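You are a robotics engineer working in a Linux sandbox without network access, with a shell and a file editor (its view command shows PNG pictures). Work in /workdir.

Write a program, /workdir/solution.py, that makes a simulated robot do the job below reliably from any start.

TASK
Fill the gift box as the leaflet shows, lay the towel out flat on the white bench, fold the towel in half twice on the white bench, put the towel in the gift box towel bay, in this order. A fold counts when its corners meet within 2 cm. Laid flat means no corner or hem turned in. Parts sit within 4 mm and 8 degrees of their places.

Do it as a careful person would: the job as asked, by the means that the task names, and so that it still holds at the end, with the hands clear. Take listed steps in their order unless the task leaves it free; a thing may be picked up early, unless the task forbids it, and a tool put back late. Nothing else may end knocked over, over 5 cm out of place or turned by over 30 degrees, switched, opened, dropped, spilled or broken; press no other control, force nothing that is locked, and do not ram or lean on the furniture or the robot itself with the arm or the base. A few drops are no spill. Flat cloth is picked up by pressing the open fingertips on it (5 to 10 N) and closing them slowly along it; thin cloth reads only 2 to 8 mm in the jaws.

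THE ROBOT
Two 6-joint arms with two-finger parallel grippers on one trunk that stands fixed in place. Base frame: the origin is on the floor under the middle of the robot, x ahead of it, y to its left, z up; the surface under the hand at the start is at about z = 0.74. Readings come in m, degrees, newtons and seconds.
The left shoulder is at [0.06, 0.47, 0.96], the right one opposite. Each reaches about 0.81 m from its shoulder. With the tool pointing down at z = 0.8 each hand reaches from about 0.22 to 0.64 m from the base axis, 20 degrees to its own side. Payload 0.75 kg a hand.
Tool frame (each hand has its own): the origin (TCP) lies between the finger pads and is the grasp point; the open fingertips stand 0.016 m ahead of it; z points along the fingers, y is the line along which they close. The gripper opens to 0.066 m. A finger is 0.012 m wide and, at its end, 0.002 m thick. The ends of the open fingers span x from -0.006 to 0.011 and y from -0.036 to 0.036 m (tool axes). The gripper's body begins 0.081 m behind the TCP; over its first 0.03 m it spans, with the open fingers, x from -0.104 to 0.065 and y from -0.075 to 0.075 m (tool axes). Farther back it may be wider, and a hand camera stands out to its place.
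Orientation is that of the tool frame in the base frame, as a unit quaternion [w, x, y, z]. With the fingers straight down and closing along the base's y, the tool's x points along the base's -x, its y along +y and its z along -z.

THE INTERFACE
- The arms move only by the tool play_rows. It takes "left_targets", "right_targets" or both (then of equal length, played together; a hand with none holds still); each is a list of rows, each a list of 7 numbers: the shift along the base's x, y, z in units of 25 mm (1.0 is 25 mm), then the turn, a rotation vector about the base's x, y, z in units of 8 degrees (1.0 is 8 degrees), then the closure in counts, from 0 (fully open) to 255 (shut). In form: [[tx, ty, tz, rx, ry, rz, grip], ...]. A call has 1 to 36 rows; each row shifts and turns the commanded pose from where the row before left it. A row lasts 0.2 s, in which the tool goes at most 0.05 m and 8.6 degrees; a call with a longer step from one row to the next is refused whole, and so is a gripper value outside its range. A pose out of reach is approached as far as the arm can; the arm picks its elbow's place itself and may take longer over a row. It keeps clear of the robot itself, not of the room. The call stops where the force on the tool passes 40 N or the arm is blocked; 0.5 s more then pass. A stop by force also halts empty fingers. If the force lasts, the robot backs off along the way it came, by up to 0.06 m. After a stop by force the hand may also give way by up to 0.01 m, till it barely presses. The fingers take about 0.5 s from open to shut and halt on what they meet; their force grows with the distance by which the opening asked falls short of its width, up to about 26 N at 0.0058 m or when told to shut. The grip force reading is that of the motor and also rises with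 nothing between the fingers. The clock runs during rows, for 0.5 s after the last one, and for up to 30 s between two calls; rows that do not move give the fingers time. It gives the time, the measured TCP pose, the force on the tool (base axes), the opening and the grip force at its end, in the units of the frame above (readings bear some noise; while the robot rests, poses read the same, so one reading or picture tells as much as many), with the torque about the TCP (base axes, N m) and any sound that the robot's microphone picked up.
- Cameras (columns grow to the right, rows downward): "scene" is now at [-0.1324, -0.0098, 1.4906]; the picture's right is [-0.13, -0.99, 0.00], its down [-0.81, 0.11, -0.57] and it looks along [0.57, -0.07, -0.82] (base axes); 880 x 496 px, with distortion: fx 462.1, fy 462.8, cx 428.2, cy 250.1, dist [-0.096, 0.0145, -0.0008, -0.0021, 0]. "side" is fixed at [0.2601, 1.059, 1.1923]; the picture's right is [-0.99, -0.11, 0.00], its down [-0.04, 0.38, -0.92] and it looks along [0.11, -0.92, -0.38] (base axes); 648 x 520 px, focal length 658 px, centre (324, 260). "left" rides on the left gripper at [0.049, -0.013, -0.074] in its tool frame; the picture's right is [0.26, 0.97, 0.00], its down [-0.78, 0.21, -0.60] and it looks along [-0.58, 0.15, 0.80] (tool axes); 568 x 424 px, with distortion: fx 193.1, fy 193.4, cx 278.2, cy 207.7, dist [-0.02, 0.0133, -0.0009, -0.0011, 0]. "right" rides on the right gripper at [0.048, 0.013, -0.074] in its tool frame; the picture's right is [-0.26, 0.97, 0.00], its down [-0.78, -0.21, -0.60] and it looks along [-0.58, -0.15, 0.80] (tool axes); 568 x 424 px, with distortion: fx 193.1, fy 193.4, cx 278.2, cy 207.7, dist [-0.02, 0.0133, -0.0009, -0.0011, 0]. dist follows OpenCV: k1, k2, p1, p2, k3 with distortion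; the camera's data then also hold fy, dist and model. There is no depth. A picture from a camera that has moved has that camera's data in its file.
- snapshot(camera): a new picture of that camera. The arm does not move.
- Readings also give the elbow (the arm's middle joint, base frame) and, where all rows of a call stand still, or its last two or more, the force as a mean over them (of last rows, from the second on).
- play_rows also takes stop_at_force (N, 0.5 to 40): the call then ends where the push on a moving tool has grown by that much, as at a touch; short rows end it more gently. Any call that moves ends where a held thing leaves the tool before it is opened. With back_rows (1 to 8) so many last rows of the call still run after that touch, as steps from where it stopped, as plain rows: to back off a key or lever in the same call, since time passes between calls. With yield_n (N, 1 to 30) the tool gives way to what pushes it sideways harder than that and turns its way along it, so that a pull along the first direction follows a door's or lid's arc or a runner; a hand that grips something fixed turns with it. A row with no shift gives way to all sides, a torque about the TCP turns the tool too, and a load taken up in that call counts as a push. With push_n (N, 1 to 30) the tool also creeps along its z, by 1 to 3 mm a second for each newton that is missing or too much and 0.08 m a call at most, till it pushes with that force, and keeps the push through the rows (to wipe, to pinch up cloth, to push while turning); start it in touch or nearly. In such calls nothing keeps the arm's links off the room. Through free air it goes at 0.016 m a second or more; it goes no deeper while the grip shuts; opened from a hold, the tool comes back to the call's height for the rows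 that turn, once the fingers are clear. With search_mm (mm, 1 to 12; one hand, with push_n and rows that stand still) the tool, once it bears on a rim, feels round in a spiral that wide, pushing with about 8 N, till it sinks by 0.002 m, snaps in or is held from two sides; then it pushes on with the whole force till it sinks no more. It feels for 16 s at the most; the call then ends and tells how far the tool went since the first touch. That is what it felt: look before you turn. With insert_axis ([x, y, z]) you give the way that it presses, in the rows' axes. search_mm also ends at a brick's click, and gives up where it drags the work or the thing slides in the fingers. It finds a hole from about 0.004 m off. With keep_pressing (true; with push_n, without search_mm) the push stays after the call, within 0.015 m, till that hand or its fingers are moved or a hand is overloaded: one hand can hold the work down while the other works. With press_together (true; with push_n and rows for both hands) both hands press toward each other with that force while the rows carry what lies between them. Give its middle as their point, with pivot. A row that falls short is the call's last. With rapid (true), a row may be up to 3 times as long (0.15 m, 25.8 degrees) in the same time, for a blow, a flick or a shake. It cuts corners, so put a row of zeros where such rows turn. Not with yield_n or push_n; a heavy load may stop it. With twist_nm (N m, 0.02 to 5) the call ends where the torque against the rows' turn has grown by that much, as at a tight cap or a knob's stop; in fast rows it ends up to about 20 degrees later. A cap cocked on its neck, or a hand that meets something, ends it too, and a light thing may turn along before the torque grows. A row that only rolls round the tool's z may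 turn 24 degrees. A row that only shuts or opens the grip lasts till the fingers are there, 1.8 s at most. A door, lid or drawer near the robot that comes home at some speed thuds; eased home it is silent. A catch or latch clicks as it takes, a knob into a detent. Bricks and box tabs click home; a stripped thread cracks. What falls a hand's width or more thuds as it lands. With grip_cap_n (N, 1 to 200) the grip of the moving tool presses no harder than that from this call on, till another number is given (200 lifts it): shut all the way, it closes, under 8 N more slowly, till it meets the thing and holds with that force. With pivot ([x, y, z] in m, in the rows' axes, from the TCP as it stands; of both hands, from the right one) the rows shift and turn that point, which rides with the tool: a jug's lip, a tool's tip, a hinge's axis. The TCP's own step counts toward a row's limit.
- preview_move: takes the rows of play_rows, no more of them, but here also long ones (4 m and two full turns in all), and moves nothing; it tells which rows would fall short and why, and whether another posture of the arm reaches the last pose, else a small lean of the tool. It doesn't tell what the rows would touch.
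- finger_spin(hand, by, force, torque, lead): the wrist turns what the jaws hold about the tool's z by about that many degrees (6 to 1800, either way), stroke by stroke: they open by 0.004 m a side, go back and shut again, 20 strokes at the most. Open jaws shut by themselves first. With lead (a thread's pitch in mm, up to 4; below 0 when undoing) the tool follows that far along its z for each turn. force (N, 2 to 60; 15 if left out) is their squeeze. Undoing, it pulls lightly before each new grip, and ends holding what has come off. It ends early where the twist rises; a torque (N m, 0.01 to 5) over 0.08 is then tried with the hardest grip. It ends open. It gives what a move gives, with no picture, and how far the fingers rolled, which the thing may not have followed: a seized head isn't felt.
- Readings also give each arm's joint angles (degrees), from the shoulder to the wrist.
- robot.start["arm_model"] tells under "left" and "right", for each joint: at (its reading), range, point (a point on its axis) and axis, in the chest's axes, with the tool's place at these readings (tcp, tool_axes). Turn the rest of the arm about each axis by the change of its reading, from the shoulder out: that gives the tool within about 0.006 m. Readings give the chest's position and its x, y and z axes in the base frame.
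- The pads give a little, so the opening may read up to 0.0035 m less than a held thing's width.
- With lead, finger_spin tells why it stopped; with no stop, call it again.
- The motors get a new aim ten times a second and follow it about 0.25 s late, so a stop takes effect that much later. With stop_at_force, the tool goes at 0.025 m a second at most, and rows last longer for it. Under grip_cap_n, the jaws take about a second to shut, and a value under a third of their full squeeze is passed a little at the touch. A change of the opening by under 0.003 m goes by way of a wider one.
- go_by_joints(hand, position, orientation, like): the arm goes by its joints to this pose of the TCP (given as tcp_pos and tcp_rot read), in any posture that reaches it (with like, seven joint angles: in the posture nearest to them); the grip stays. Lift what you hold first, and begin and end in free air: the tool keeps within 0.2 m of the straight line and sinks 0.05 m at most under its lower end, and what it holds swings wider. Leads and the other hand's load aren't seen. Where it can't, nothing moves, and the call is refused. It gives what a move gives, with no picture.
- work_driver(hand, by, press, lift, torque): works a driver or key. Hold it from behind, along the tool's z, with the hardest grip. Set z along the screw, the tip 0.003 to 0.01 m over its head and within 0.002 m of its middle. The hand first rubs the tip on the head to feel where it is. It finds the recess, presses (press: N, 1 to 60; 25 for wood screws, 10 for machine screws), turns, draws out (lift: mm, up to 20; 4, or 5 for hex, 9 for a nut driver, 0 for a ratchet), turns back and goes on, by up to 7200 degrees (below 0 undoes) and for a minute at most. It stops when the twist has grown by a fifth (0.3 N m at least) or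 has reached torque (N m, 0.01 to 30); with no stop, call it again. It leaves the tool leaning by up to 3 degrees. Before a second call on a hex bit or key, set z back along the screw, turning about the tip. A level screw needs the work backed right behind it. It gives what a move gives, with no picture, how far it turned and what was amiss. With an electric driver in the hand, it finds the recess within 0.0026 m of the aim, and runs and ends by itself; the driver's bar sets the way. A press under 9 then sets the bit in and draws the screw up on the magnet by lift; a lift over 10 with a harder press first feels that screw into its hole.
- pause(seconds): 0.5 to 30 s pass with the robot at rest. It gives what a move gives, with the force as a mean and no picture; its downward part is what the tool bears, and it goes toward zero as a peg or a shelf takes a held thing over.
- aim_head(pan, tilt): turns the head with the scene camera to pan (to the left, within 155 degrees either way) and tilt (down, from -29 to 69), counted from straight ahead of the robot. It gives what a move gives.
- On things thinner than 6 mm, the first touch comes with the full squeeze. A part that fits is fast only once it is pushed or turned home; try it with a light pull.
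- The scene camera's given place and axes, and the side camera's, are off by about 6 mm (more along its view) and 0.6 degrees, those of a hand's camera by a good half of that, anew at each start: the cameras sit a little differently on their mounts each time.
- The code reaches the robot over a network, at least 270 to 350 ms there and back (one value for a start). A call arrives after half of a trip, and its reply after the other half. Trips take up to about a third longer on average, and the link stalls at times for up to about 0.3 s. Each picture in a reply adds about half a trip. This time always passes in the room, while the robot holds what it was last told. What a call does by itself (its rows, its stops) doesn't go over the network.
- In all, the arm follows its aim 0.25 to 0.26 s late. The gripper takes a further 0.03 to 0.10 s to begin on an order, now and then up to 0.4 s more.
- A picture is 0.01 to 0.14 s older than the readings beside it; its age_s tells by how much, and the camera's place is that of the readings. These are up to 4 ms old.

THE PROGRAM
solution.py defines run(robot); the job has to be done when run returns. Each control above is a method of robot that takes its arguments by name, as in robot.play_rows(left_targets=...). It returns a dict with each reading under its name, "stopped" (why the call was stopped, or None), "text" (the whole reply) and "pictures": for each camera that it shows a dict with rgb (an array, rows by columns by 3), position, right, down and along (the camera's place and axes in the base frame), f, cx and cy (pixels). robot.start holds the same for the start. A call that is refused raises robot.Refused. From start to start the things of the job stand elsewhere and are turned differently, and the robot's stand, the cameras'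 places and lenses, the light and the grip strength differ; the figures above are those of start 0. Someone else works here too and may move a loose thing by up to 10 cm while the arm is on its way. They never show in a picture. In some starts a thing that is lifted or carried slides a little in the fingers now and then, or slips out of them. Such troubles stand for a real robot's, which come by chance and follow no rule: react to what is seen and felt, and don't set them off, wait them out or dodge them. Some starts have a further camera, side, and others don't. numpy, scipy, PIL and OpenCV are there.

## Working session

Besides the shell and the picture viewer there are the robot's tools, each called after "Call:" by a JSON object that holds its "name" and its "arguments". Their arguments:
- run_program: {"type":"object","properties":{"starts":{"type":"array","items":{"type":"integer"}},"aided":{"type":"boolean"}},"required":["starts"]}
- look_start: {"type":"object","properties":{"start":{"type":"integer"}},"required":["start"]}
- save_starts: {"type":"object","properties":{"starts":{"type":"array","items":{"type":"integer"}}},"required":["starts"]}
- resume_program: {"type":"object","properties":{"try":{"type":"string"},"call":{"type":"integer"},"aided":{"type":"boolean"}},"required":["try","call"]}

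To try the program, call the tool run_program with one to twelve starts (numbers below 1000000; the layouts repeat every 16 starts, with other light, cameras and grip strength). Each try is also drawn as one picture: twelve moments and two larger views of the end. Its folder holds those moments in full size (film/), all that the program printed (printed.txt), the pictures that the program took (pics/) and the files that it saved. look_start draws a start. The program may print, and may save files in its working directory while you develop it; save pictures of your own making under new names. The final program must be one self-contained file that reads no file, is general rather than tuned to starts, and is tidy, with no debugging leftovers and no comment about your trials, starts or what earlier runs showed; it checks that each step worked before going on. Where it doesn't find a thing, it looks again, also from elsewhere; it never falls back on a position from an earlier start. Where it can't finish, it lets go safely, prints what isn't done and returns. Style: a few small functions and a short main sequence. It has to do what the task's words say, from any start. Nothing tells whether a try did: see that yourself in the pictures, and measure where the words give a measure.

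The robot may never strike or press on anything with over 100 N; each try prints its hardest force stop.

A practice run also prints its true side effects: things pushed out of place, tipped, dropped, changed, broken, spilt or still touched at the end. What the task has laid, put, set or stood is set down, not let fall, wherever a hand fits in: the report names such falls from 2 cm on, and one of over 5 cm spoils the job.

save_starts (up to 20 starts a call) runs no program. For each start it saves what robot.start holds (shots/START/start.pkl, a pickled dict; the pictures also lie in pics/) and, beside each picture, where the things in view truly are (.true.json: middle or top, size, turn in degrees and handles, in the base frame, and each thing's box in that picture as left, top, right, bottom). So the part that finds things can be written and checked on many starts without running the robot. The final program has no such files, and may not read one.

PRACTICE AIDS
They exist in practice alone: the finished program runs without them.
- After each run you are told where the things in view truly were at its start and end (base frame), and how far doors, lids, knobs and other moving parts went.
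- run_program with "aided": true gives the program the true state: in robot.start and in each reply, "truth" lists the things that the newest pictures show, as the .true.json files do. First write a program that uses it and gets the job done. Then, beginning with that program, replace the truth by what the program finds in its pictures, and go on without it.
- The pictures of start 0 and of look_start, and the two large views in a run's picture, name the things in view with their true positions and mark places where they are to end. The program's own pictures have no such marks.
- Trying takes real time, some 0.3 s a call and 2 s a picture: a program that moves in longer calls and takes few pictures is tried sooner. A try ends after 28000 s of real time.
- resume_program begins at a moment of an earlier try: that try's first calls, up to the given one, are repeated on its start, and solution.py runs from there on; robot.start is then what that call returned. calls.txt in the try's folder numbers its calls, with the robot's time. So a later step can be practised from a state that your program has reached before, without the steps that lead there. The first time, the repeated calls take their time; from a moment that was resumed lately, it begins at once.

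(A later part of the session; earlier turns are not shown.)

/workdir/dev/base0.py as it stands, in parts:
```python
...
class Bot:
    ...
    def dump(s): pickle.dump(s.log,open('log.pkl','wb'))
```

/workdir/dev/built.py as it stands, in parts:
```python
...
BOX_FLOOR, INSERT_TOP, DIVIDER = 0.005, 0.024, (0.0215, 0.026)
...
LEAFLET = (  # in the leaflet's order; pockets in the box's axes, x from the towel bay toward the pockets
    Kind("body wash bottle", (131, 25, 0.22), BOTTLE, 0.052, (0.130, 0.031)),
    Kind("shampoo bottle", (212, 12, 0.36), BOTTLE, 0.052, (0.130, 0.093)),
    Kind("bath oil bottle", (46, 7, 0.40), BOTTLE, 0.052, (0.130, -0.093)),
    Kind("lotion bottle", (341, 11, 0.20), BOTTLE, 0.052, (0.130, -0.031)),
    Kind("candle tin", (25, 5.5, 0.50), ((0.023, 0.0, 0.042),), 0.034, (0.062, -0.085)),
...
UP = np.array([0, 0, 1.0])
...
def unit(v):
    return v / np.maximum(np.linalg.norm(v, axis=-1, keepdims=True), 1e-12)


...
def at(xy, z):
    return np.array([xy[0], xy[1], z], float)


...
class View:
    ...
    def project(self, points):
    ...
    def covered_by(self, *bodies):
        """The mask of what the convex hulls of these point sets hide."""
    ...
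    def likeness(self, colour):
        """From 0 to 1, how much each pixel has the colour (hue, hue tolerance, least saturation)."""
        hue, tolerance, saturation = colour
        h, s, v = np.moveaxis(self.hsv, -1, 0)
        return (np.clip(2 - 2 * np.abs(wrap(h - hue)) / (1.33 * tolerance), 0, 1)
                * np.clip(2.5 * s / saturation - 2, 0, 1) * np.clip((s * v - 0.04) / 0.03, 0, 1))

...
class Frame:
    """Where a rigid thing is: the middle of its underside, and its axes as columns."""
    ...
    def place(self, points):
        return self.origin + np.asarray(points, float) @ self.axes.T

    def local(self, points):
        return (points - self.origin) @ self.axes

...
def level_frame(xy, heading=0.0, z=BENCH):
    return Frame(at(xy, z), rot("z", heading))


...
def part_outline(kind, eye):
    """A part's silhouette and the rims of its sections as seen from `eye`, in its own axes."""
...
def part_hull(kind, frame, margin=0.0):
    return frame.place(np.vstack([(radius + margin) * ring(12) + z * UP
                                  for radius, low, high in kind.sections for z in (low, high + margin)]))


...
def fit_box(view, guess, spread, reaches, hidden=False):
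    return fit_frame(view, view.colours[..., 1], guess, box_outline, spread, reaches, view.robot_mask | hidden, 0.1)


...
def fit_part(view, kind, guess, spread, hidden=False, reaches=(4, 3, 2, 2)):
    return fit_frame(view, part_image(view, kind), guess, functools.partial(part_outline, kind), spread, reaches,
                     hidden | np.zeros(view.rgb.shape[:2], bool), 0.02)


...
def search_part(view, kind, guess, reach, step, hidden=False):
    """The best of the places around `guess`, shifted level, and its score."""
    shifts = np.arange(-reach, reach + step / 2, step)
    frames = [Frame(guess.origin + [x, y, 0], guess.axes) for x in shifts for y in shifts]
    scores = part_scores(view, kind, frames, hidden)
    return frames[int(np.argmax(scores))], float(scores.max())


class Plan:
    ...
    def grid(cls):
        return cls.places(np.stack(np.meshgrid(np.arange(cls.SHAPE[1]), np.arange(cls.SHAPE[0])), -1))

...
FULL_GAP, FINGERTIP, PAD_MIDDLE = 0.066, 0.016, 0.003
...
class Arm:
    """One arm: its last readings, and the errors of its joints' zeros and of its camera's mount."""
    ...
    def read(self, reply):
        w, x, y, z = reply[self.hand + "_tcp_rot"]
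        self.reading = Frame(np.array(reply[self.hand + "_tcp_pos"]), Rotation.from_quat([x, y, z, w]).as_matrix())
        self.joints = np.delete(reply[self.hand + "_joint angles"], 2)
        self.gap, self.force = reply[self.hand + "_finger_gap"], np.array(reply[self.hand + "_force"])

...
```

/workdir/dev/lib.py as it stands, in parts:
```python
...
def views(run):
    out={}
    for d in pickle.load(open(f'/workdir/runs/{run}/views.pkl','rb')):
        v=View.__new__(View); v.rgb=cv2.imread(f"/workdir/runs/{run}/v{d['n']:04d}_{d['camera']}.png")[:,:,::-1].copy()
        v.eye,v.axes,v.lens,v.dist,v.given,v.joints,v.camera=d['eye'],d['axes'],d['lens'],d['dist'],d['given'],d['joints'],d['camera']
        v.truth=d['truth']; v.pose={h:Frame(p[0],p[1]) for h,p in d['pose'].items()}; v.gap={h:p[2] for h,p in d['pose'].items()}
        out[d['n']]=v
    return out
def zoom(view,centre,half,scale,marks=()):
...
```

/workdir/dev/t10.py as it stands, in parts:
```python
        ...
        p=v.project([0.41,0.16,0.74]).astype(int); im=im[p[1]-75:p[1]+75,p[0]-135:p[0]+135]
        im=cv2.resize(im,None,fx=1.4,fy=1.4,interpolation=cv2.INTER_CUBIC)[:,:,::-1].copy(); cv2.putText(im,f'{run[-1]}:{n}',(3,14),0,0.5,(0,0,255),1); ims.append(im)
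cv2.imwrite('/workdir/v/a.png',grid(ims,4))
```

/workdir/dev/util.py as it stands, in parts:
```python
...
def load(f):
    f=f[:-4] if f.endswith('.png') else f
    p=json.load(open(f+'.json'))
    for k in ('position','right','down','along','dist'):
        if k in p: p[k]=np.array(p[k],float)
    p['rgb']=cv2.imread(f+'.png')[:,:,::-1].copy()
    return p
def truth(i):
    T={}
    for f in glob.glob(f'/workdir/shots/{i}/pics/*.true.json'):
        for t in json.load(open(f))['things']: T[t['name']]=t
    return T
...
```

View /workdir/v/a.png

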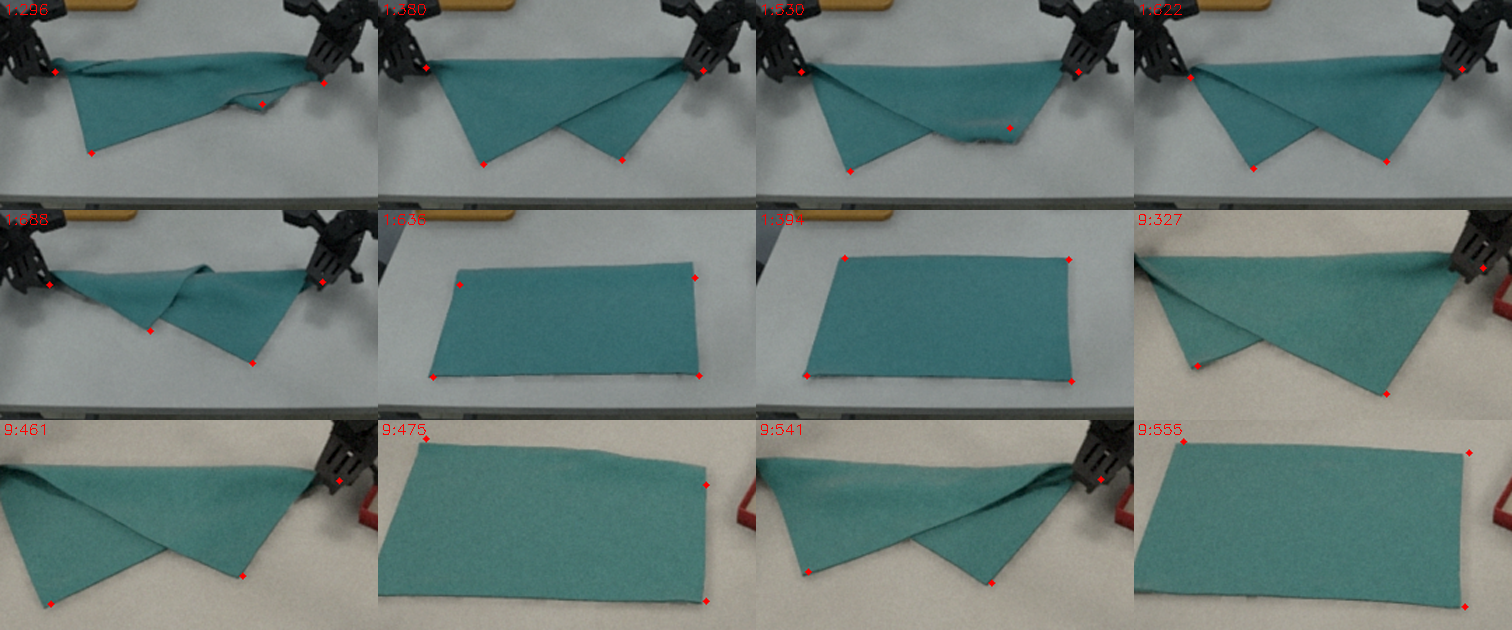

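```bash
cd /workdir; sed -n '/checkpoint p6/,/checkpoint p7/p' runs/040_start1/printed.txt | cut -c1-150; sed -n '/checkpoint p3/,/checkpoint p5/p' runs/040_start9/printed.txt | cut -c1-150 | grep -vE "^(right|chest|head|left)" | head -50; cat > dev/t11.py <<'E'
from lib import *
# true motion of loose things between views
for s in (1,2,4,7,9,11):
    V=pickle.load(open(f'/workdir/runs/040_start{s}/views.pkl','rb')); last={}
    for d in V:
        for name,t in d['truth'].items():
            if name=='towel' or 'centre' not in t: continue
            c=np.array(t['centre']); 
            if name in last:
                c0,t0=last[name]
                near=min(np.linalg.norm(p[0]-c) for p in d['pose'].values())
                if (np.linalg.norm(c-c0)>0.006 and near>0.1 and 'tray' not in name) or abs((t.get('tilt') or 0)-(t0.get('tilt') or 0))>7:
                    print(s,d['n'],name,c0,c,t0.get('tilt'),t.get('tilt'),round(near,2))
            last[name]=(c,t)
E
cd dev; python3 t11.py
```

```text
== checkpoint p6 call 157 t=283.5 real=370
bath salt jar (0, 49.14983529098196, -45.4995785298004)
   [159 right]
  located bath salt jar [-3.36  -0.504 -0.456] 0.74 0.69
   [161 right]
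  located bath salt jar [-0.     0.882 -0.684] 0.63 0.77
   [165 right]
  held [ 10.759 -10.77   -0.944] [-13.333 -12.902  -0.25 ] [np.float64(0.75), np.float64(0.9)]
  box [-0.554 -0.01   0.259] [-0.021  0.056  0.11 ] 0.77 37
  off [10.889 11.888 35.471]
   [169 right]
  held [0.404 0.122 0.154] [ 0.171 -0.448 -0.   ] [np.float64(0.8), np.float64(0.52)]
  box [-0.415 -0.931 -0.489] [-0.019  0.064 -0.002] 0.96 52
  off [ 0.219  1.507 25.029]
   [172 right]
  held [-0.203 -0.416  0.576] [-0.106  0.271  0.001] [np.float64(0.8), np.float64(0.52)]
  box [-0.038  0.311 -0.05 ] [-0.064  0.072  0.005] 0.96 52
  off [ 0.608  0.345 23.786]
  step 0.003 [ 1.215  2.35  23.411] [13.1  0.3 -3.8]
  step 0.001 [ 1.221  0.561 19.204] [ 2.4 -0.3  3.1]
  step -0.002 [ 1.376  0.051 15.7  ] [-1.4 -0.4  2.8]
  step -0.008 [ 1.363  1.528 11.981] [ 1.7 -0.3  5. ]
  down [ 2.086  3.942 11.108] [-7.5 -1.1 18.7]
  down [ 8.72  10.951  5.064] [ 2.4 -3.3 18.1]
   [181 right]
  packed [-1.617  0.254 -2.75 ] [-0.25   0.673  0.003] 0.46 ('truth', array([7., 6., 6.]), 40)
== checkpoint p7 call 181 t=321.4 real=428
== checkpoint p3 call 102 t=184.5 real=219
lotion bottle (40, 45.80048774626302, 58.63037651794725)
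   [104 right]
  located lotion bottle [-0.363 -0.034 -1.072] 0.6 0.76
   [107 right]
  located lotion bottle [ 0.439  0.112 -0.195] 0.66 0.91
   [110 right]
  held [ 0.303 -0.363 -1.071] [-1.128  0.508 -0.006] [np.float64(0.92), np.float64(0.92)]
  box [1.796 1.974 2.137] [ 0.096 -0.041  0.452] 0.78 71
  off [ 1.305  0.849 31.08 ]
   [114 right]
  held [ 0.218  0.203 -0.079] [-0.041 -0.144  0.   ] [np.float64(0.88), np.float64(0.88)]
  box [ 0.713 -0.251  0.075] [ 0.008 -0.155 -0.057] 0.83 57
  off [ 0.158 -0.615 23.119]
  step 0.003 [ 0.389 -0.291 19.861] [-6.9  0.7  3.3]
  step 0.001 [ 0.777  0.512 19.413] [ 5.8 -1.5 -5.1]
  step -0.002 [ 0.811  0.115 17.101] [-3.3 -1.4 11.7]
  step -0.008 [-3.561  0.702 15.474] [-2.5  0.2 14. ]
   [call 119 stopped: stopped in row 2 (right hand): it sank and bears again, or is held from two sides; the com ]
  search ight joints allow a turn about the tool's z of: [320.0, -20.0]
the right tool went since the first touch: [-0.0015, -0.0001, -0.0139]
stopped in row 2 (right hand): it sank and bears again, or is held from two sides; the commanded pose is now the measured one [-2.724  0.738  1.593]
  down [-5.165  1.221 -1.577] [-3.8  0.7 13.2]
   [123 right]
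  packed [ 0.333 -0.286  1.013] [ 2.009 -0.464  0.006] 0.31 ('truth', array([-25.9,  -0.8,  -9. ]), 90)
== checkpoint p4 call 123 t=230.8 real=276
   [126 left]
  located candle tin [-4.684 -2.273 -0.19 ] 0.86 0.86
   [130 left]
  located candle tin [0.49  0.3   0.333] 0.68 0.86
   [135 left]
  held [ 0.119 -0.461  0.729] [ 0.02  -0.418 -0.002] [np.float64(0.87), np.float64(0.72)]
candle tin (0, 61.204955374265396, 32.354549684960844)
   [143 right]
  located candle tin [-0.636 -0.602 -0.754] 0.73 0.7
   [147 right]
  located candle tin [ 1.149  0.891 -1.701] 0.51 0.81
   [152 right]
  held [-0.    -0.084 -0.395] [0.143 0.377 0.002] [np.float64(0.78), np.float64(0.79)]
  box [-5.997 -2.714 -1.597] [-0.03   0.118  0.278] 0.37 36
pack part: the gift box is not where it was seen
 152
   [154 right]
  held [ 4.719  7.641 -1.644] [13.061 -7.01   0.059] [np.float64(0.67), np.float64(0.81)]
   [161 scene]
candle tin (8, 61.529051924426696, 71.1027922994407)
   [163 right]
  located candle tin [-0.271 -1.599 -0.958] 0.72 0.67
   [167 right]
  located candle tin [ 1.362  0.97  -1.834] 0.55 0.86
1 137 hand cream jar [ 0.316 -0.051  0.763] [ 0.373 -0.011  0.763] 0 0 0.11
1 169 bath salt jar [ 0.522 -0.436  0.808] [ 0.518 -0.433  0.8  ] 0 18 0.02
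1 181 bath salt jar [ 0.518 -0.433  0.799] [ 0.528 -0.443  0.777] 19 40 0.07
2 5 grey plug [ 0.472 -0.901  0.746] [ 0.472 -0.809  0.746] 90 90 0.43
2 14 grey plug [ 0.472 -0.809  0.746] [ 0.472 -0.901  0.746] 90 90 0.43
2 154 gift box [ 0.435 -0.391  0.758] [ 0.444 -0.372  0.758] 0 0 0.17
2 154 shampoo bottle [ 0.505 -0.534  0.785] [ 0.513 -0.516  0.785] 0 0 0.14
2 154 lotion bottle [ 0.385 -0.512  0.809] [ 0.389 -0.513  0.784] 0 49 0.07
2 164 grey plug [ 0.472 -0.901  0.746] [ 0.472 -0.809  0.746] 90 90 0.4
2 229 grey plug [ 0.472 -0.809  0.746] [ 0.472 -0.901  0.746] 90 90 0.43
4 128 candle tin [0.337 0.011 0.761] [ 0.351 -0.056  0.761] 0 0 0.12
7 92 grey plug [ 0.522 -0.801  0.746] [ 0.522 -0.709  0.746] 90 90 0.38
7 106 grey plug [ 0.522 -0.709  0.746] [ 0.522 -0.801  0.746] 90 90 0.42
7 160 grey plug [ 0.522 -0.801  0.746] [ 0.522 -0.709  0.746] 90 90 0.43
7 212 grey plug [ 0.522 -0.709  0.746] [ 0.522 -0.801  0.746] 90 90 0.42
9 5 grey plug [ 0.523 -0.801  0.746] [ 0.523 -0.709  0.746] 90 90 0.45
9 14 grey plug [ 0.523 -0.709  0.746] [ 0.523 -0.801  0.746] 90 90 0.42
9 90 grey plug [ 0.523 -0.801  0.746] [ 0.523 -0.709  0.746] 90 90 0.44
9 123 gift box [ 0.467 -0.27   0.758] [ 0.456 -0.285  0.758] 0 0 0.15
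9 123 shampoo bottle [ 0.484 -0.429  0.785] [ 0.476 -0.444  0.785] 0 0 0.15
9 123 lotion bottle [ 0.375 -0.371  0.809] [ 0.379 -0.362  0.777] 0 90 0.07
9 126 grey plug [ 0.523 -0.709  0.746] [ 0.523 -0.801  0.746] 90 90 0.42
9 161 candle tin [ 0.313 -0.015  0.775] [ 0.313 -0.016  0.761] 0 0 0.69
9 174 grey plug [ 0.523 -0.801  0.746] [ 0.523 -0.709  0.746] 90 90 0.45
9 185 grey plug [ 0.523 -0.709  0.746] [ 0.523 -0.801  0.746] 90 90 0.42
9 207 grey plug [ 0.523 -0.801  0.746] [ 0.523 -0.709  0.746] 90 90 0.4
9 229 grey plug [ 0.523 -0.709  0.746] [ 0.523 -0.801  0.746] 90 90 0.44
11 74 grey plug [ 0.473 -0.909  0.746] [ 0.473 -1.001  0.746] 90 90 0.43
11 106 gift box [ 0.469 -0.52   0.758] [ 0.468 -0.529  0.758] 0 0 0.18
11 136 grey plug [ 0.473 -1.001  0.746] [ 0.473 -0.909  0.746] 90 90 0.45
11 198 grey plug [ 0.473 -0.909  0.746] [ 0.473 -1.001  0.746] 90 90 0.41
11 210 grey plug [ 0.473 -1.001  0.746] [ 0.473 -0.909  0.746] 90 90 0.44
```

```bash
cd /workdir/dev; cat > t12.py <<'E'
from lib import *
import re
# held views: truth in tool frame
out=[]
for s in (1,2,4,7,9,11):
    run=f'040_start{s}'; V=pickle.load(open(f'/workdir/runs/{run}/views.pkl','rb'))
    prev=None; line=''
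    for d in V:
        h=d['camera']
        if h=='scene': continue
        o,ax,gap=d['pose'][h]
        for k in LEAFLET:
            t=d['truth'].get(k.name)
            if not t: continue
            c=np.array(t['centre']); top=c+UP*(k.held_at-k.height/2)
            if np.linalg.norm(top-o)<0.025 and gap<FULL_GAP-0.001 or np.linalg.norm(top-o)<0.02:
                held=-0.005<gap-2*k.radius<0.002
                loc=(c-o)@ax*1000
                if (k,h)!=prev: print(line); line=f'{s} {k.name[:8]} {d["n"]}'; base=loc; prev=(k,h)
                if held: line+=f' | {(loc-base)[[0,2]].round().astype(int)} {t.get("tilt")}'; out.append((run,d['n'],k.name))
print(line); pickle.dump(out,open('held.pkl','wb'))
print(V[10]['truth']['lotion bottle'])
E
python3 t12.py | cut -c1-150
```

```text
1 body was 27 | [-1  0] 0 | [-2  0] 0
1 shampoo  49 | [ 0 -2] 0 | [ 1 -2] 1 | [ 0 -3] 2 | [-1 -2] 1 | [ 1 -2] 3
1 bath oil 73 | [ 1 -2] 1 | [ 1 -3] 0
1 lotion b 94 | [3 0] 0 | [3 0] 0 | [ 2 -1] 1 | [ 2 -1] 0
1 candle t 121 | [1 1] 1 | [0 1] 1
1 hand cre 144 | [-1  0] 1 | [-1 -1] 2

2 body was 26 | [1 0] 1 | [1 0] 0 | [ 1 -1] 1 | [ 1 -1] 1 | [1 1] 2 | [1 0] 0
2 shampoo  63 | [2 3] 1
2 shampoo  78 | [0 0] 0 | [ 0 -1] 1 | [0 0] 1 | [0 0] 1 | [0 0] 1 | [0 0] 0
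2 bath oil 112 | [2 3] 0 | [2 2] 0
2 lotion b 134 | [2 1] 1 | [2 2] 0 | [2 1] 0
2 candle t 160 | [4 4] 1 | [3 3] 1 | [3 3] 1 | [4 3] 1
2 hand cre 189 | [0 1] 0 | [-1  0] 1

4 body was 26 | [0 3] 0 | [1 3] 0
4 shampoo  45 | [0 1] 0 | [1 1] 0 | [2 2] 0 | [1 1] 1
4 bath oil 72 | [-2  1] 0 | [-2  1] 1
4 lotion b 94 | [-1 -1] 1
4 lotion b 107 | [-6 -1] 0 | [-6 -1] 1 | [-5  0] 1
4 candle t 134 | [4 0] 0 | [3 0] 1

7 body was 27 | [0 1] 0 | [0 0] 0 | [0 1] 0
7 shampoo  52 | [-8 -3] 0
7 shampoo  67 | [2 1] 1 | [2 0] 0 | [2 1] 0
7 bath oil 89 | [ 2 -1] 0 | [ 2 -1] 0
7 lotion b 108 | [-4 -3] 0
7 lotion b 121 | [ 0 -2] 0 | [ 0 -2] 0
7 candle t 141 | [ 1 -1] 0
7 candle t 157 | [-2  1] 0 | [-3  0] 1
7 hand cre 176 | [-1  2] 0 | [0 2] 0

9 body was 26 | [5 1] 1
9 body was 40 | [5 3] 0 | [4 3] 0 | [5 3] 1
9 shampoo  65 | [0 3] 0 | [1 2] 0
9 bath oil 85 | [8 5] 0 | [8 5] 1
9 lotion b 107 | [ 5 -2] 1 | [ 5 -3] 0
9 candle t 130 | [4 1] 1
9 candle t 147 | [3 3] 0 | [2 2] 0 | [6 1] 0 | [6 0] 0
9 hand cre 189 | [2 0] 0
9 hand cre 204 | [3 2] 0 | [3 1] 1

11 body was 26 | [-1  0] 0 | [-2 -1] 1 | [-1  0] 1 | [-2 -1] 1
11 shampoo  52 | [4 2] 0
11 shampoo  69 | [3 6] 0 | [3 5] 0 | [3 5] 1 | [2 5] 2 | [2 5] 1 | [2 5] 3
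11 bath oil 111 | [7 1] 1 | [ 6 -1] 0
11 lotion b 133 | [-2  0] 1 | [-1  0] 0
11 candle t 153 | [4 0] 1 | [ 3 -2] 1
11 hand cre 173 | [ 7 -1] 0 | [ 6 -1] 0
11 bath sal 193 | [6 1] 0 | [5 0] 0
{'name': 'lotion bottle', 'centre': [0.299, -0.174, 0.781], 'size': [0.03, 0.03, 0.082], 'yaw': -179.0, 'tilt': 0, 'foot_top_z': [0.74, 0.822]}
```

```bash
cd /workdir/dev; cat > t13.py <<'E'
from lib import *
ims=[]
for run,ns in (('040_start1',[161,165,172,181]),('040_start9',[114,123,152,154]),('040_start2',[145,154,29,98])):
    V=views(run)
    for n in ns:
        v=V[n]; im=np.clip(255*(v.rgb/255.)**0.8,0,255).astype(np.uint8)[40:340,100:470,::-1].copy(); cv2.putText(im,f'{run[-1]}:{n}',(3,14),0,0.5,(0,255,255),1); ims.append(im)
cv2.imwrite('/workdir/v/a.png',grid(ims,4))
E
python3 t13.py
```

```text
(no output)
```

View /workdir/v/a.png

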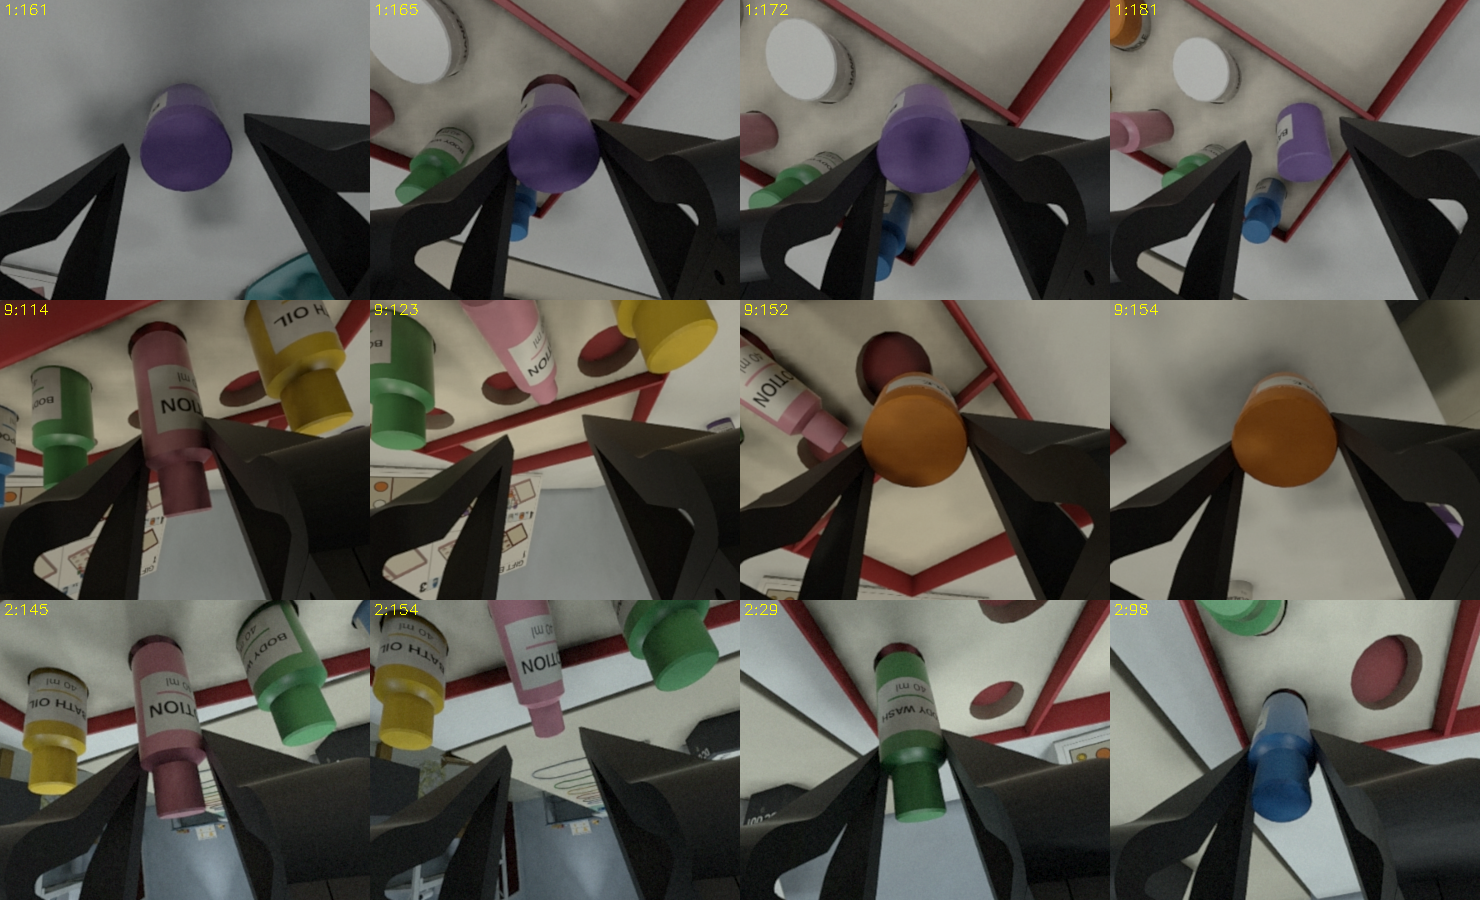

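```bash
cd /workdir/dev; cat > t14.py <<'E'
from lib import *
import built
built.print=lambda *a,**k:None
cases=[]
for s in (1,2,4,7,9,11):
    run=f'040_start{s}'; V=views(run); ns=sorted(V)
    for i,n in enumerate(ns):
        v=V[n]
        if v.camera!='right' or 'gift box' not in v.truth: continue
        b=v.truth['gift box']; box=level_frame(b['centre'],b['yaw']); pose=v.pose['right']
        for k in LEAFLET:
            t=v.truth.get(k.name)
            if not t: continue
            c=np.array(t['centre'])
            if np.linalg.norm(c+UP*(k.held_at-k.height/2)-pose.origin)>0.03: continue
            held=-0.005<v.gap['right']-2*k.radius<0.002
            off=box.local(c)-at(k.pocket,BOX_FLOOR+k.height/2)
            if not held and v.gap['right']>2*k.radius+0.012: cases.append(dict(run=run,kind=k,grip=v,c=c,views=[]))
            elif held and np.linalg.norm(off[:2])<0.02 and cases and cases[-1]['kind']==k and (t.get('tilt') or 0)<5: cases[-1]['views'].append((n,v,off,box,t.get('tilt')))
cases=[c for c in cases if c['views']]
print(len(cases),sum(len(c['views']) for c in cases))
def run(pspread,bspread,refit):
    errs=[]
    for c in cases:
        k,v=c['kind'],c['grip']; pose=v.pose['right']
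        fr,_=search_part(v,k,level_frame(c['c']),0.012,0.0015,v.robot_mask)
        fr,sh,_=fit_part(v,k,fr,pspread,v.robot_mask,(6,4,3,2,2))
        held=Frame(pose.local(fr.origin),pose.axes.T@fr.axes)
        # closing centres it
        held=Frame(held.origin-[0,(held.origin+held.axes[:,2]*k.held_at)[1],0],held.axes)
        box=None
        for n,v,off,tb,tilt in c['views']:
            pose=v.pose['right']; part=Frame(pose.place(held.origin),pose.axes@held.axes)
            if refit: part,_,_=fit_part(v,k,part,refit,v.robot_mask&(v.likeness(k.colour)<0.3) if k.colour else v.robot_mask,(2,2))
            hulls=[part_hull(k,part,0.002)]+[part_hull(o,level_frame(v.truth[o.name]['centre'],0,v.truth[o.name]['centre'][2]-o.height/2),0.004) for o in LEAFLET if o!=k and o.name in v.truth]
            if box is None: box=fit_box(v,tb,(0.004,0.004,0.002,0.25,0.25,1.5),(14,10,8,6),v.covered_by(*hulls))[0]; box=level_frame(box.origin,box.heading)
            box,share,e=fit_box(v,box,bspread,(8,6,4,3,2),v.covered_by(*hulls))
            est=box.local(part.place([0,0,k.height/2]))-at(k.pocket,BOX_FLOOR+k.height/2)
            d=tb.axes@(est-off); x=unit(at(pose.axes[:,0],0))
            errs.append([d@x,d@np.cross(UP,x),d[2],np.degrees(np.arccos(-pose.axes[2,2]))/1000,share/1000])
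    e=np.array(errs)*1000; return e
if __name__=='__main__':
  for ps,bs,rf in (((0.002,0.002,0.0007,0.3,0.3,1e-3),(0.004,0.004,0.001,0.25,0.25,1.5),None),((0.002,0.002,0.003,1,1,1e-3),(0.004,0.004,0.001,0.25,0.25,1.5),None),
              ((0.002,0.002,0.003,1,1,1e-3),(0.004,0.004,0.004,1,1,1.5),None),((0.002,0.002,0.003,1,1,1e-3),(0.004,0.004,0.004,1,1,1.5),(0.0005,0.0005,0.0005,0.4,0.4,1e-3))):
    e=run(ps,bs,rf); print(ps[2:4],bs[2:4],rf,'mean',e[:,:3].mean(0),'sd',e[:,:3].std(0),'max',np.abs(e[:,:3]).max(0),'| lean>25',e[e[:,3]>25,:3].mean(0),e[e[:,3]>25,:3].std(0),'share',e[:,4].min(),np.median(e[:,4]))
E
time python3 t14.py
```

```text
41 108
(0.0007, 0.3) (0.001, 0.25) None mean [-2.02   0.133  0.83 ] sd [1.941 0.986 2.359] max [7.288 2.796 7.98 ] | lean>25 [-2.635  0.121  1.093] [1.089 1.061 0.867] share 0.6436781609195402 0.8940180394826412
(0.003, 1) (0.001, 0.25) None mean [-2.028  0.182  0.816] sd [1.949 0.997 2.442] max [7.451 2.77  8.403] | lean>25 [-2.573  0.174  1.129] [1.108 1.063 0.891] share 0.6436781609195402 0.8929810862398057
(0.003, 1) (0.004, 1) None mean [-2.068  0.2    0.802] sd [1.867 1.043 2.529] max [7.445 3.156 8.548] | lean>25 [-2.597  0.107  1.155] [1.113 1.098 0.91 ] share 0.6511627906976745 0.8964536082474227
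(0.003, 1) (0.004, 1) (0.0005, 0.0005, 0.0005, 0.4, 0.4, 0.001) mean [-1.964  0.136  0.816] sd [1.728 0.889 2.444] max [7.171 2.563 8.563] | lean>25 [-2.33   0.029  0.994] [0.97  0.969 0.642] share 0.6666666666666666 0.8936494127881688
real	0m23.366s
user	0m22.389s
sys	0m1.281s
```

```bash
cd /workdir/dev; cat > t15.py <<'E'
from t14 import *
e=run((0.002,0.002,0.003,1,1,1e-3),(0.004,0.004,0.004,1,1,1.5),None); i=0
rows=[]
for c in cases:
    m=e[i:i+len(c['views'])]; i+=len(c['views']); rows.append((c['kind'].name[:7],c['run'][9:],m[:,:3].mean(0).round(1),int(m[0,3]),m[:,0].std().round(1)))
for r in sorted(rows,key=lambda r:(r[0],r[3])): print(*r)
ims=[]
for c in [cases[j] for j in (0,3,4,5,6,10)]:
    k,v=c['kind'],c['grip']
    fr,_=search_part(v,k,level_frame(c['c']),0.012,0.0015,v.robot_mask)
    fr,sh,_=fit_part(v,k,fr,(0.002,0.002,0.003,1,1,1e-3),v.robot_mask,(6,4,3,2,2))
    pts=fr.place(part_outline(k,fr.local(v.eye))[0])
    v.rgb=np.clip(255*(v.rgb/255.)**0.7,0,255).astype(np.uint8)
    ims.append(zoom(v,v.project(fr.place([0,0,k.height*0.6])),80,3,[(v.project(pts),(255,0,0))])[:,:,::-1])
cv2.imwrite('/workdir/v/a.png',grid(ims,3))
E
python3 t15.py
```

```text
41 108
bath oi 2 [-2.8  0.3  0.7] 0 0.2
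bath oi 11 [-2.3  1.1  2. ] 0 0.4
bath oi 9 [-7.3 -0.6  5.8] 8 0.2
bath oi 7 [-3.2  0.2  1.5] 15 0.1
bath oi 1 [-2.4  0.6 -0.4] 24 0.1
bath oi 4 [-2.4 -0.1 -0.2] 34 0.1
bath sa 1 [-1.7 -0.1 -2.5] 0 0.0
bath sa 11 [-4.3  0.6  1.2] 0 0.4
bath sa 7 [-0.6  1.4 -4.5] 7 0.1
bath sa 2 [ 3.4  0.6 -5.8] 14 0.3
bath sa 9 [-3.4 -0.6  2. ] 15 0.3
body wa 9 [-4.6 -0.8  1.3] 0 0.3
body wa 11 [ 0.8 -0.2  0.9] 7 0.4
body wa 1 [ 1.  -0.1  0.2] 13 0.0
body wa 4 [-3.  -0.1  3.4] 20 0.4
body wa 7 [ 0.1 -0.1  2.3] 24 0.2
body wa 2 [-2.7  0.7  1.3] 29 0.3
candle  2 [-3.8  1.2  2.2] 7 0.3
candle  7 [-0.4  1.8 -0.1] 7 0.0
candle  11 [-2.1  0.1  0.2] 7 0.3
candle  9 [-2.4 -0.5  0.9] 8 0.1
candle  4 [-3.4 -1.6 -0.5] 15 0.4
candle  1 [-2.5 -1.6  2.2] 40 0.1
hand cr 2 [1.5 2.9 0.5] 0 0.5
hand cr 7 [-2.3  0.8  2. ] 0 0.3
hand cr 9 [-0.5 -0.4  0.4] 0 0.0
hand cr 11 [-2.2  0.3  1. ] 0 0.4
hand cr 1 [-0.4 -0.7  0.1] 8 0.0
hand cr 4 [-4.5 -0.9 -0.4] 25 0.4
lotion  11 [-0.8  1.4  1.3] 0 0.6
lotion  7 [ 0.2  0.1 -1.6] 7 0.1
lotion  1 [-2.9  0.1  1.2] 8 0.4
lotion  4 [-1.8 -0.3 -1.9] 14 0.4
lotion  2 [-3.9  2.   1.7] 35 0.3
lotion  9 [-1.3 -1.1  1. ] 39 0.1
shampoo 2 [-0.4  2.2 -2. ] 0 0.4
shampoo 7 [-2.2 -0.2 -0.4] 0 0.3
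shampoo 9 [-0.9 -0.7 -0.9] 0 0.4
shampoo 11 [-4.  -0.2  7.9] 8 0.3
shampoo 1 [-2.5 -0.7 -1.3] 15 0.5
shampoo 4 [-2.4 -0.5  1.4] 34 0.7
```

View /workdir/v/a.png

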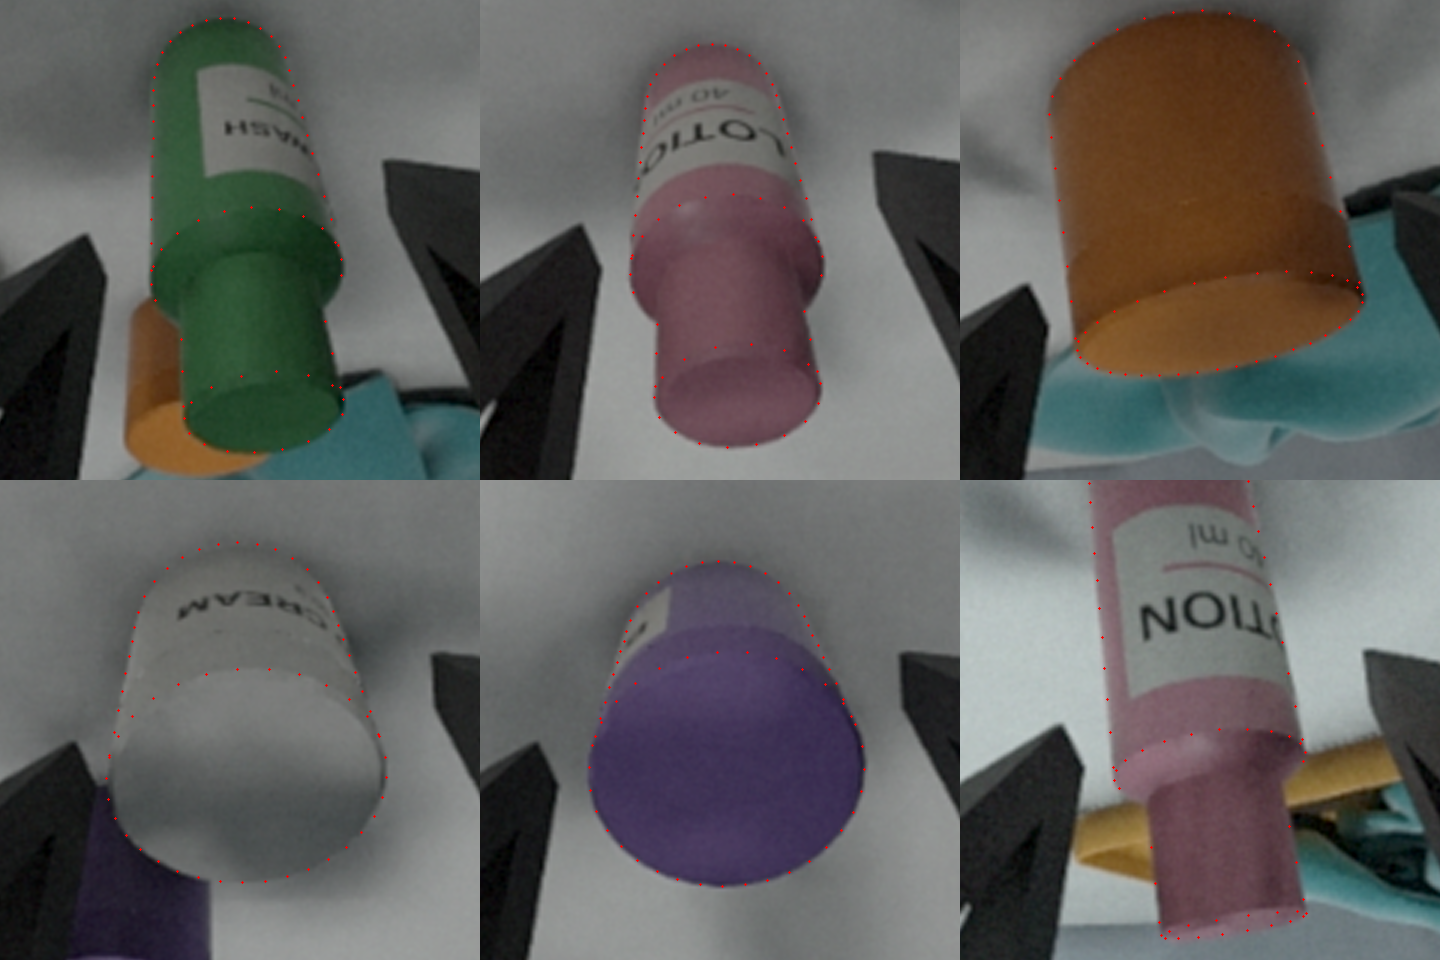

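```bash
cd /workdir/dev; python3 - <<'E'
s=open('t14.py').read()
s=s.replace("cases.append(dict(run=run,kind=k,grip=v,c=c,views=[]))","cases.append(dict(run=run,kind=k,grip=v,c=c,views=[],pose=grip_pose(run,n,k)))")
s=s.replace("cases=[]\n","""cases=[]
LOG={}
def grip_pose(run,n,k):
    if run not in LOG: LOG[run]=pickle.load(open(f'/workdir/runs/{run}/log.pkl','rb')),pickle.load(open(f'/workdir/runs/{run}/ck_cal.pkl','rb'))
    log,ck=LOG[run]
    for m,name,a,o in log[n:n+5]:
        if name=='play_rows' and a.get('right_targets',[[0]*7])[-1][6]==255:
            arm=Arm('right',o); arm.offsets=ck['arms']['right'][0]; return arm.pose
""",1)
s=s.replace("k,v=c['kind'],c['grip']; pose=v.pose['right']","k,v=c['kind'],c['grip']; pose=c['pose']")
open('t14.py','w').write(s)
E
python3 t14.py; python3 t15.py | awk '{printf "%s; ", $0}'
```

```text
41 108
(0.0007, 0.3) (0.001, 0.25) None mean [-1.228  0.143  0.242] sd [1.341 0.995 0.623] max [3.706 2.769 1.591] | lean>25 [-2.309  0.139  0.562] [0.818 1.084 0.783] share 0.6744186046511628 0.9042444821731749
(0.003, 1) (0.001, 0.25) None mean [-1.247  0.19   0.22 ] sd [1.26  1.008 0.701] max [3.626 2.744 1.82 ] | lean>25 [-2.253  0.183  0.603] [0.802 1.078 0.756] share 0.7027027027027027 0.909830007390983
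(0.003, 1) (0.004, 1) None mean [-1.27   0.222  0.231] sd [1.252 1.045 0.738] max [3.594 3.217 2.125] | lean>25 [-2.268  0.117  0.638] [0.754 1.114 0.825] share 0.6511627906976745 0.9040915915915916
(0.003, 1) (0.004, 1) (0.0005, 0.0005, 0.0005, 0.4, 0.4, 0.001) mean [-1.144  0.072  0.348] sd [0.994 0.823 0.62 ] max [3.163 2.314 1.718] | lean>25 [-1.967 -0.023  0.85 ] [0.645 0.92  0.61 ] share 0.6551724137931034 0.9018732492997199
41 108; bath oi 2 [ 0.   0.2 -0.7] 0 0.2; bath oi 11 [-0.3  1.   0.8] 0 0.4; bath oi 9 [-0.9 -0.7  0.5] 8 0.2; bath oi 7 [-3.1  0.2  1.5] 15 0.1; bath oi 1 [-2.1  0.7  1.1] 24 0.1; bath oi 4 [-1.7 -0.1  1.1] 34 0.1; bath sa 1 [-0.6 -0.1 -0.9] 0 0.0; bath sa 11 [-1.   0.8 -0.3] 0 0.4; bath sa 7 [-2.6  1.5  0.1] 7 0.2; bath sa 2 [ 0.7  0.7 -0.7] 14 0.0; bath sa 9 [-1.1 -0.2 -1. ] 15 0.6; body wa 9 [-1.1 -0.9 -0.5] 0 0.3; body wa 11 [-1.  -0.2  0.2] 7 0.4; body wa 1 [-1.8 -0.1  1. ] 13 0.0; body wa 4 [-0.2 -0.1  0. ] 20 0.4; body wa 7 [-1.3 -0.1  1.5] 24 0.2; body wa 2 [-2.9  0.6 -0.2] 29 0.3; candle  2 [0.1 1.5 0.1] 7 0.3; candle  7 [-0.8  1.7 -0. ] 7 0.0; candle  11 [ 0.5  0.  -0.2] 7 0.3; candle  9 [-0.3 -0.3  0.1] 8 0.1; candle  4 [-1.9 -1.6 -0.6] 15 0.4; candle  1 [-2.6 -1.6  1.3] 40 0.1; hand cr 2 [-0.2  2.7  0.3] 0 0.5; hand cr 7 [ 0.2  1.1 -0.6] 0 0.2; hand cr 9 [ 0.2 -0.3 -0.5] 0 0.0; hand cr 11 [0.9 0.2 0.2] 0 0.5; hand cr 1 [-0.7 -0.7  0.5] 8 0.0; hand cr 4 [-1.8 -0.9  0.4] 25 0.4; lotion  11 [-2.6  1.3  0.7] 0 0.5; lotion  7 [-1.3  0.1  0.5] 7 0.1; lotion  1 [-2.3  0.   0.3] 8 0.4; lotion  4 [-3.1 -0.1  0.8] 14 0.3; lotion  2 [-2.8  2.1  1. ] 35 0.3; lotion  9 [-1.  -1.1  2. ] 39 0.1; shampoo 2 [-0.6  2.2 -0.2] 0 0.4; shampoo 7 [-2.8 -0.2 -0.6] 0 0.3; shampoo 9 [ 0.9 -0.7 -0.5] 0 0.2; shampoo 11 [ 0.3 -0.3  0.7] 8 0.3; shampoo 1 [-2.6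 -0.7  0.1] 15 0.5; shampoo 4 [-2.1 -0.5  0.2] 34 0.7; 
```

```bash
cd /workdir/dev; cat > t16.py <<'E'
from t14 import *
orig=built.part_outline
def mk(c,dr,dh):
    def po(kind,eye):
        p,t,o=orig(kind,eye); p=p.copy(); r=np.linalg.norm(p[:,:2],axis=1); bottom=p[:,2]==0
        p[:,:2]*=((r+dr-c*bottom)/r)[:,None]; p[:,2]+=dh*(p[:,2]>0.9*kind.height)
        return p,t,o
    return po
bott=np.concatenate([[c['kind'].height>0.07]*len(c['views']) for c in cases])
for c,dr,dh in ((0,0,0),(0.001,0,0),(0.002,0,0),(0,-0.0003,0),(0,0.0003,0),(0,0,-0.001)):
    built.part_outline=mk(c,dr,dh)
    e=run((0.002,0.002,0.003,1,1,1e-3),(0.004,0.004,0.003,0.7,0.7,1.5),(0.0005,0.0005,0.0005,0.4,0.4,1e-3))
    print(c,dr,dh,*[(e[m,:3].mean(0).round(1),e[m,:3].std(0).round(1)) for m in (bott&(e[:,3]<20),bott&(e[:,3]>=20),~bott)])
E
python3 t16.py
```

```text
41 108
0 0 0 (array([-1.1, -0.1,  0.3]), array([1. , 0.8, 0.6])) (array([-1.8,  0.1,  0.9]), array([0.7, 0.8, 0.5])) (array([-0.8,  0.2,  0.1]), array([0.9, 0.9, 0.5]))
0.001 0 0 (array([-0.7, -0.1,  0.3]), array([1.1, 0.8, 0.6])) (array([-1. ,  0. ,  0.9]), array([0.7, 0.8, 0.6])) (array([-0.2,  0.2,  0.4]), array([0.8, 0.9, 0.6]))
0.002 0 0 (array([-0.3, -0.2,  0.2]), array([1.3, 0.7, 0.6])) (array([-0.4, -0.1,  1. ]), array([0.7, 0.9, 0.6])) (array([-0.3,  0.2,  0.2]), array([0.9, 1. , 0.6]))
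0 -0.0003 0 (array([-0.2, -0.1,  1.2]), array([1. , 0.8, 0.6])) (array([-1. ,  0. ,  1.2]), array([0.7, 0.8, 0.6])) (array([-0.3,  0.2,  0.7]), array([1. , 0.9, 0.5]))
0 0.0003 0 (array([-1.9,  0. , -0.7]), array([1.1, 0.8, 0.6])) (array([-2.8,  0.2,  0.3]), array([0.7, 0.9, 0.5])) (array([-1.4,  0.3, -0.7]), array([0.9, 0.8, 0.6]))
0 0 -0.001 (array([-0.7, -0.1,  1.4]), array([0.9, 0.8, 0.6])) (array([-1.2,  0.1,  1.4]), array([0.8, 0.8, 0.7])) (array([-0.8,  0.2,  1. ]), array([0.8, 0.9, 0.6]))
```

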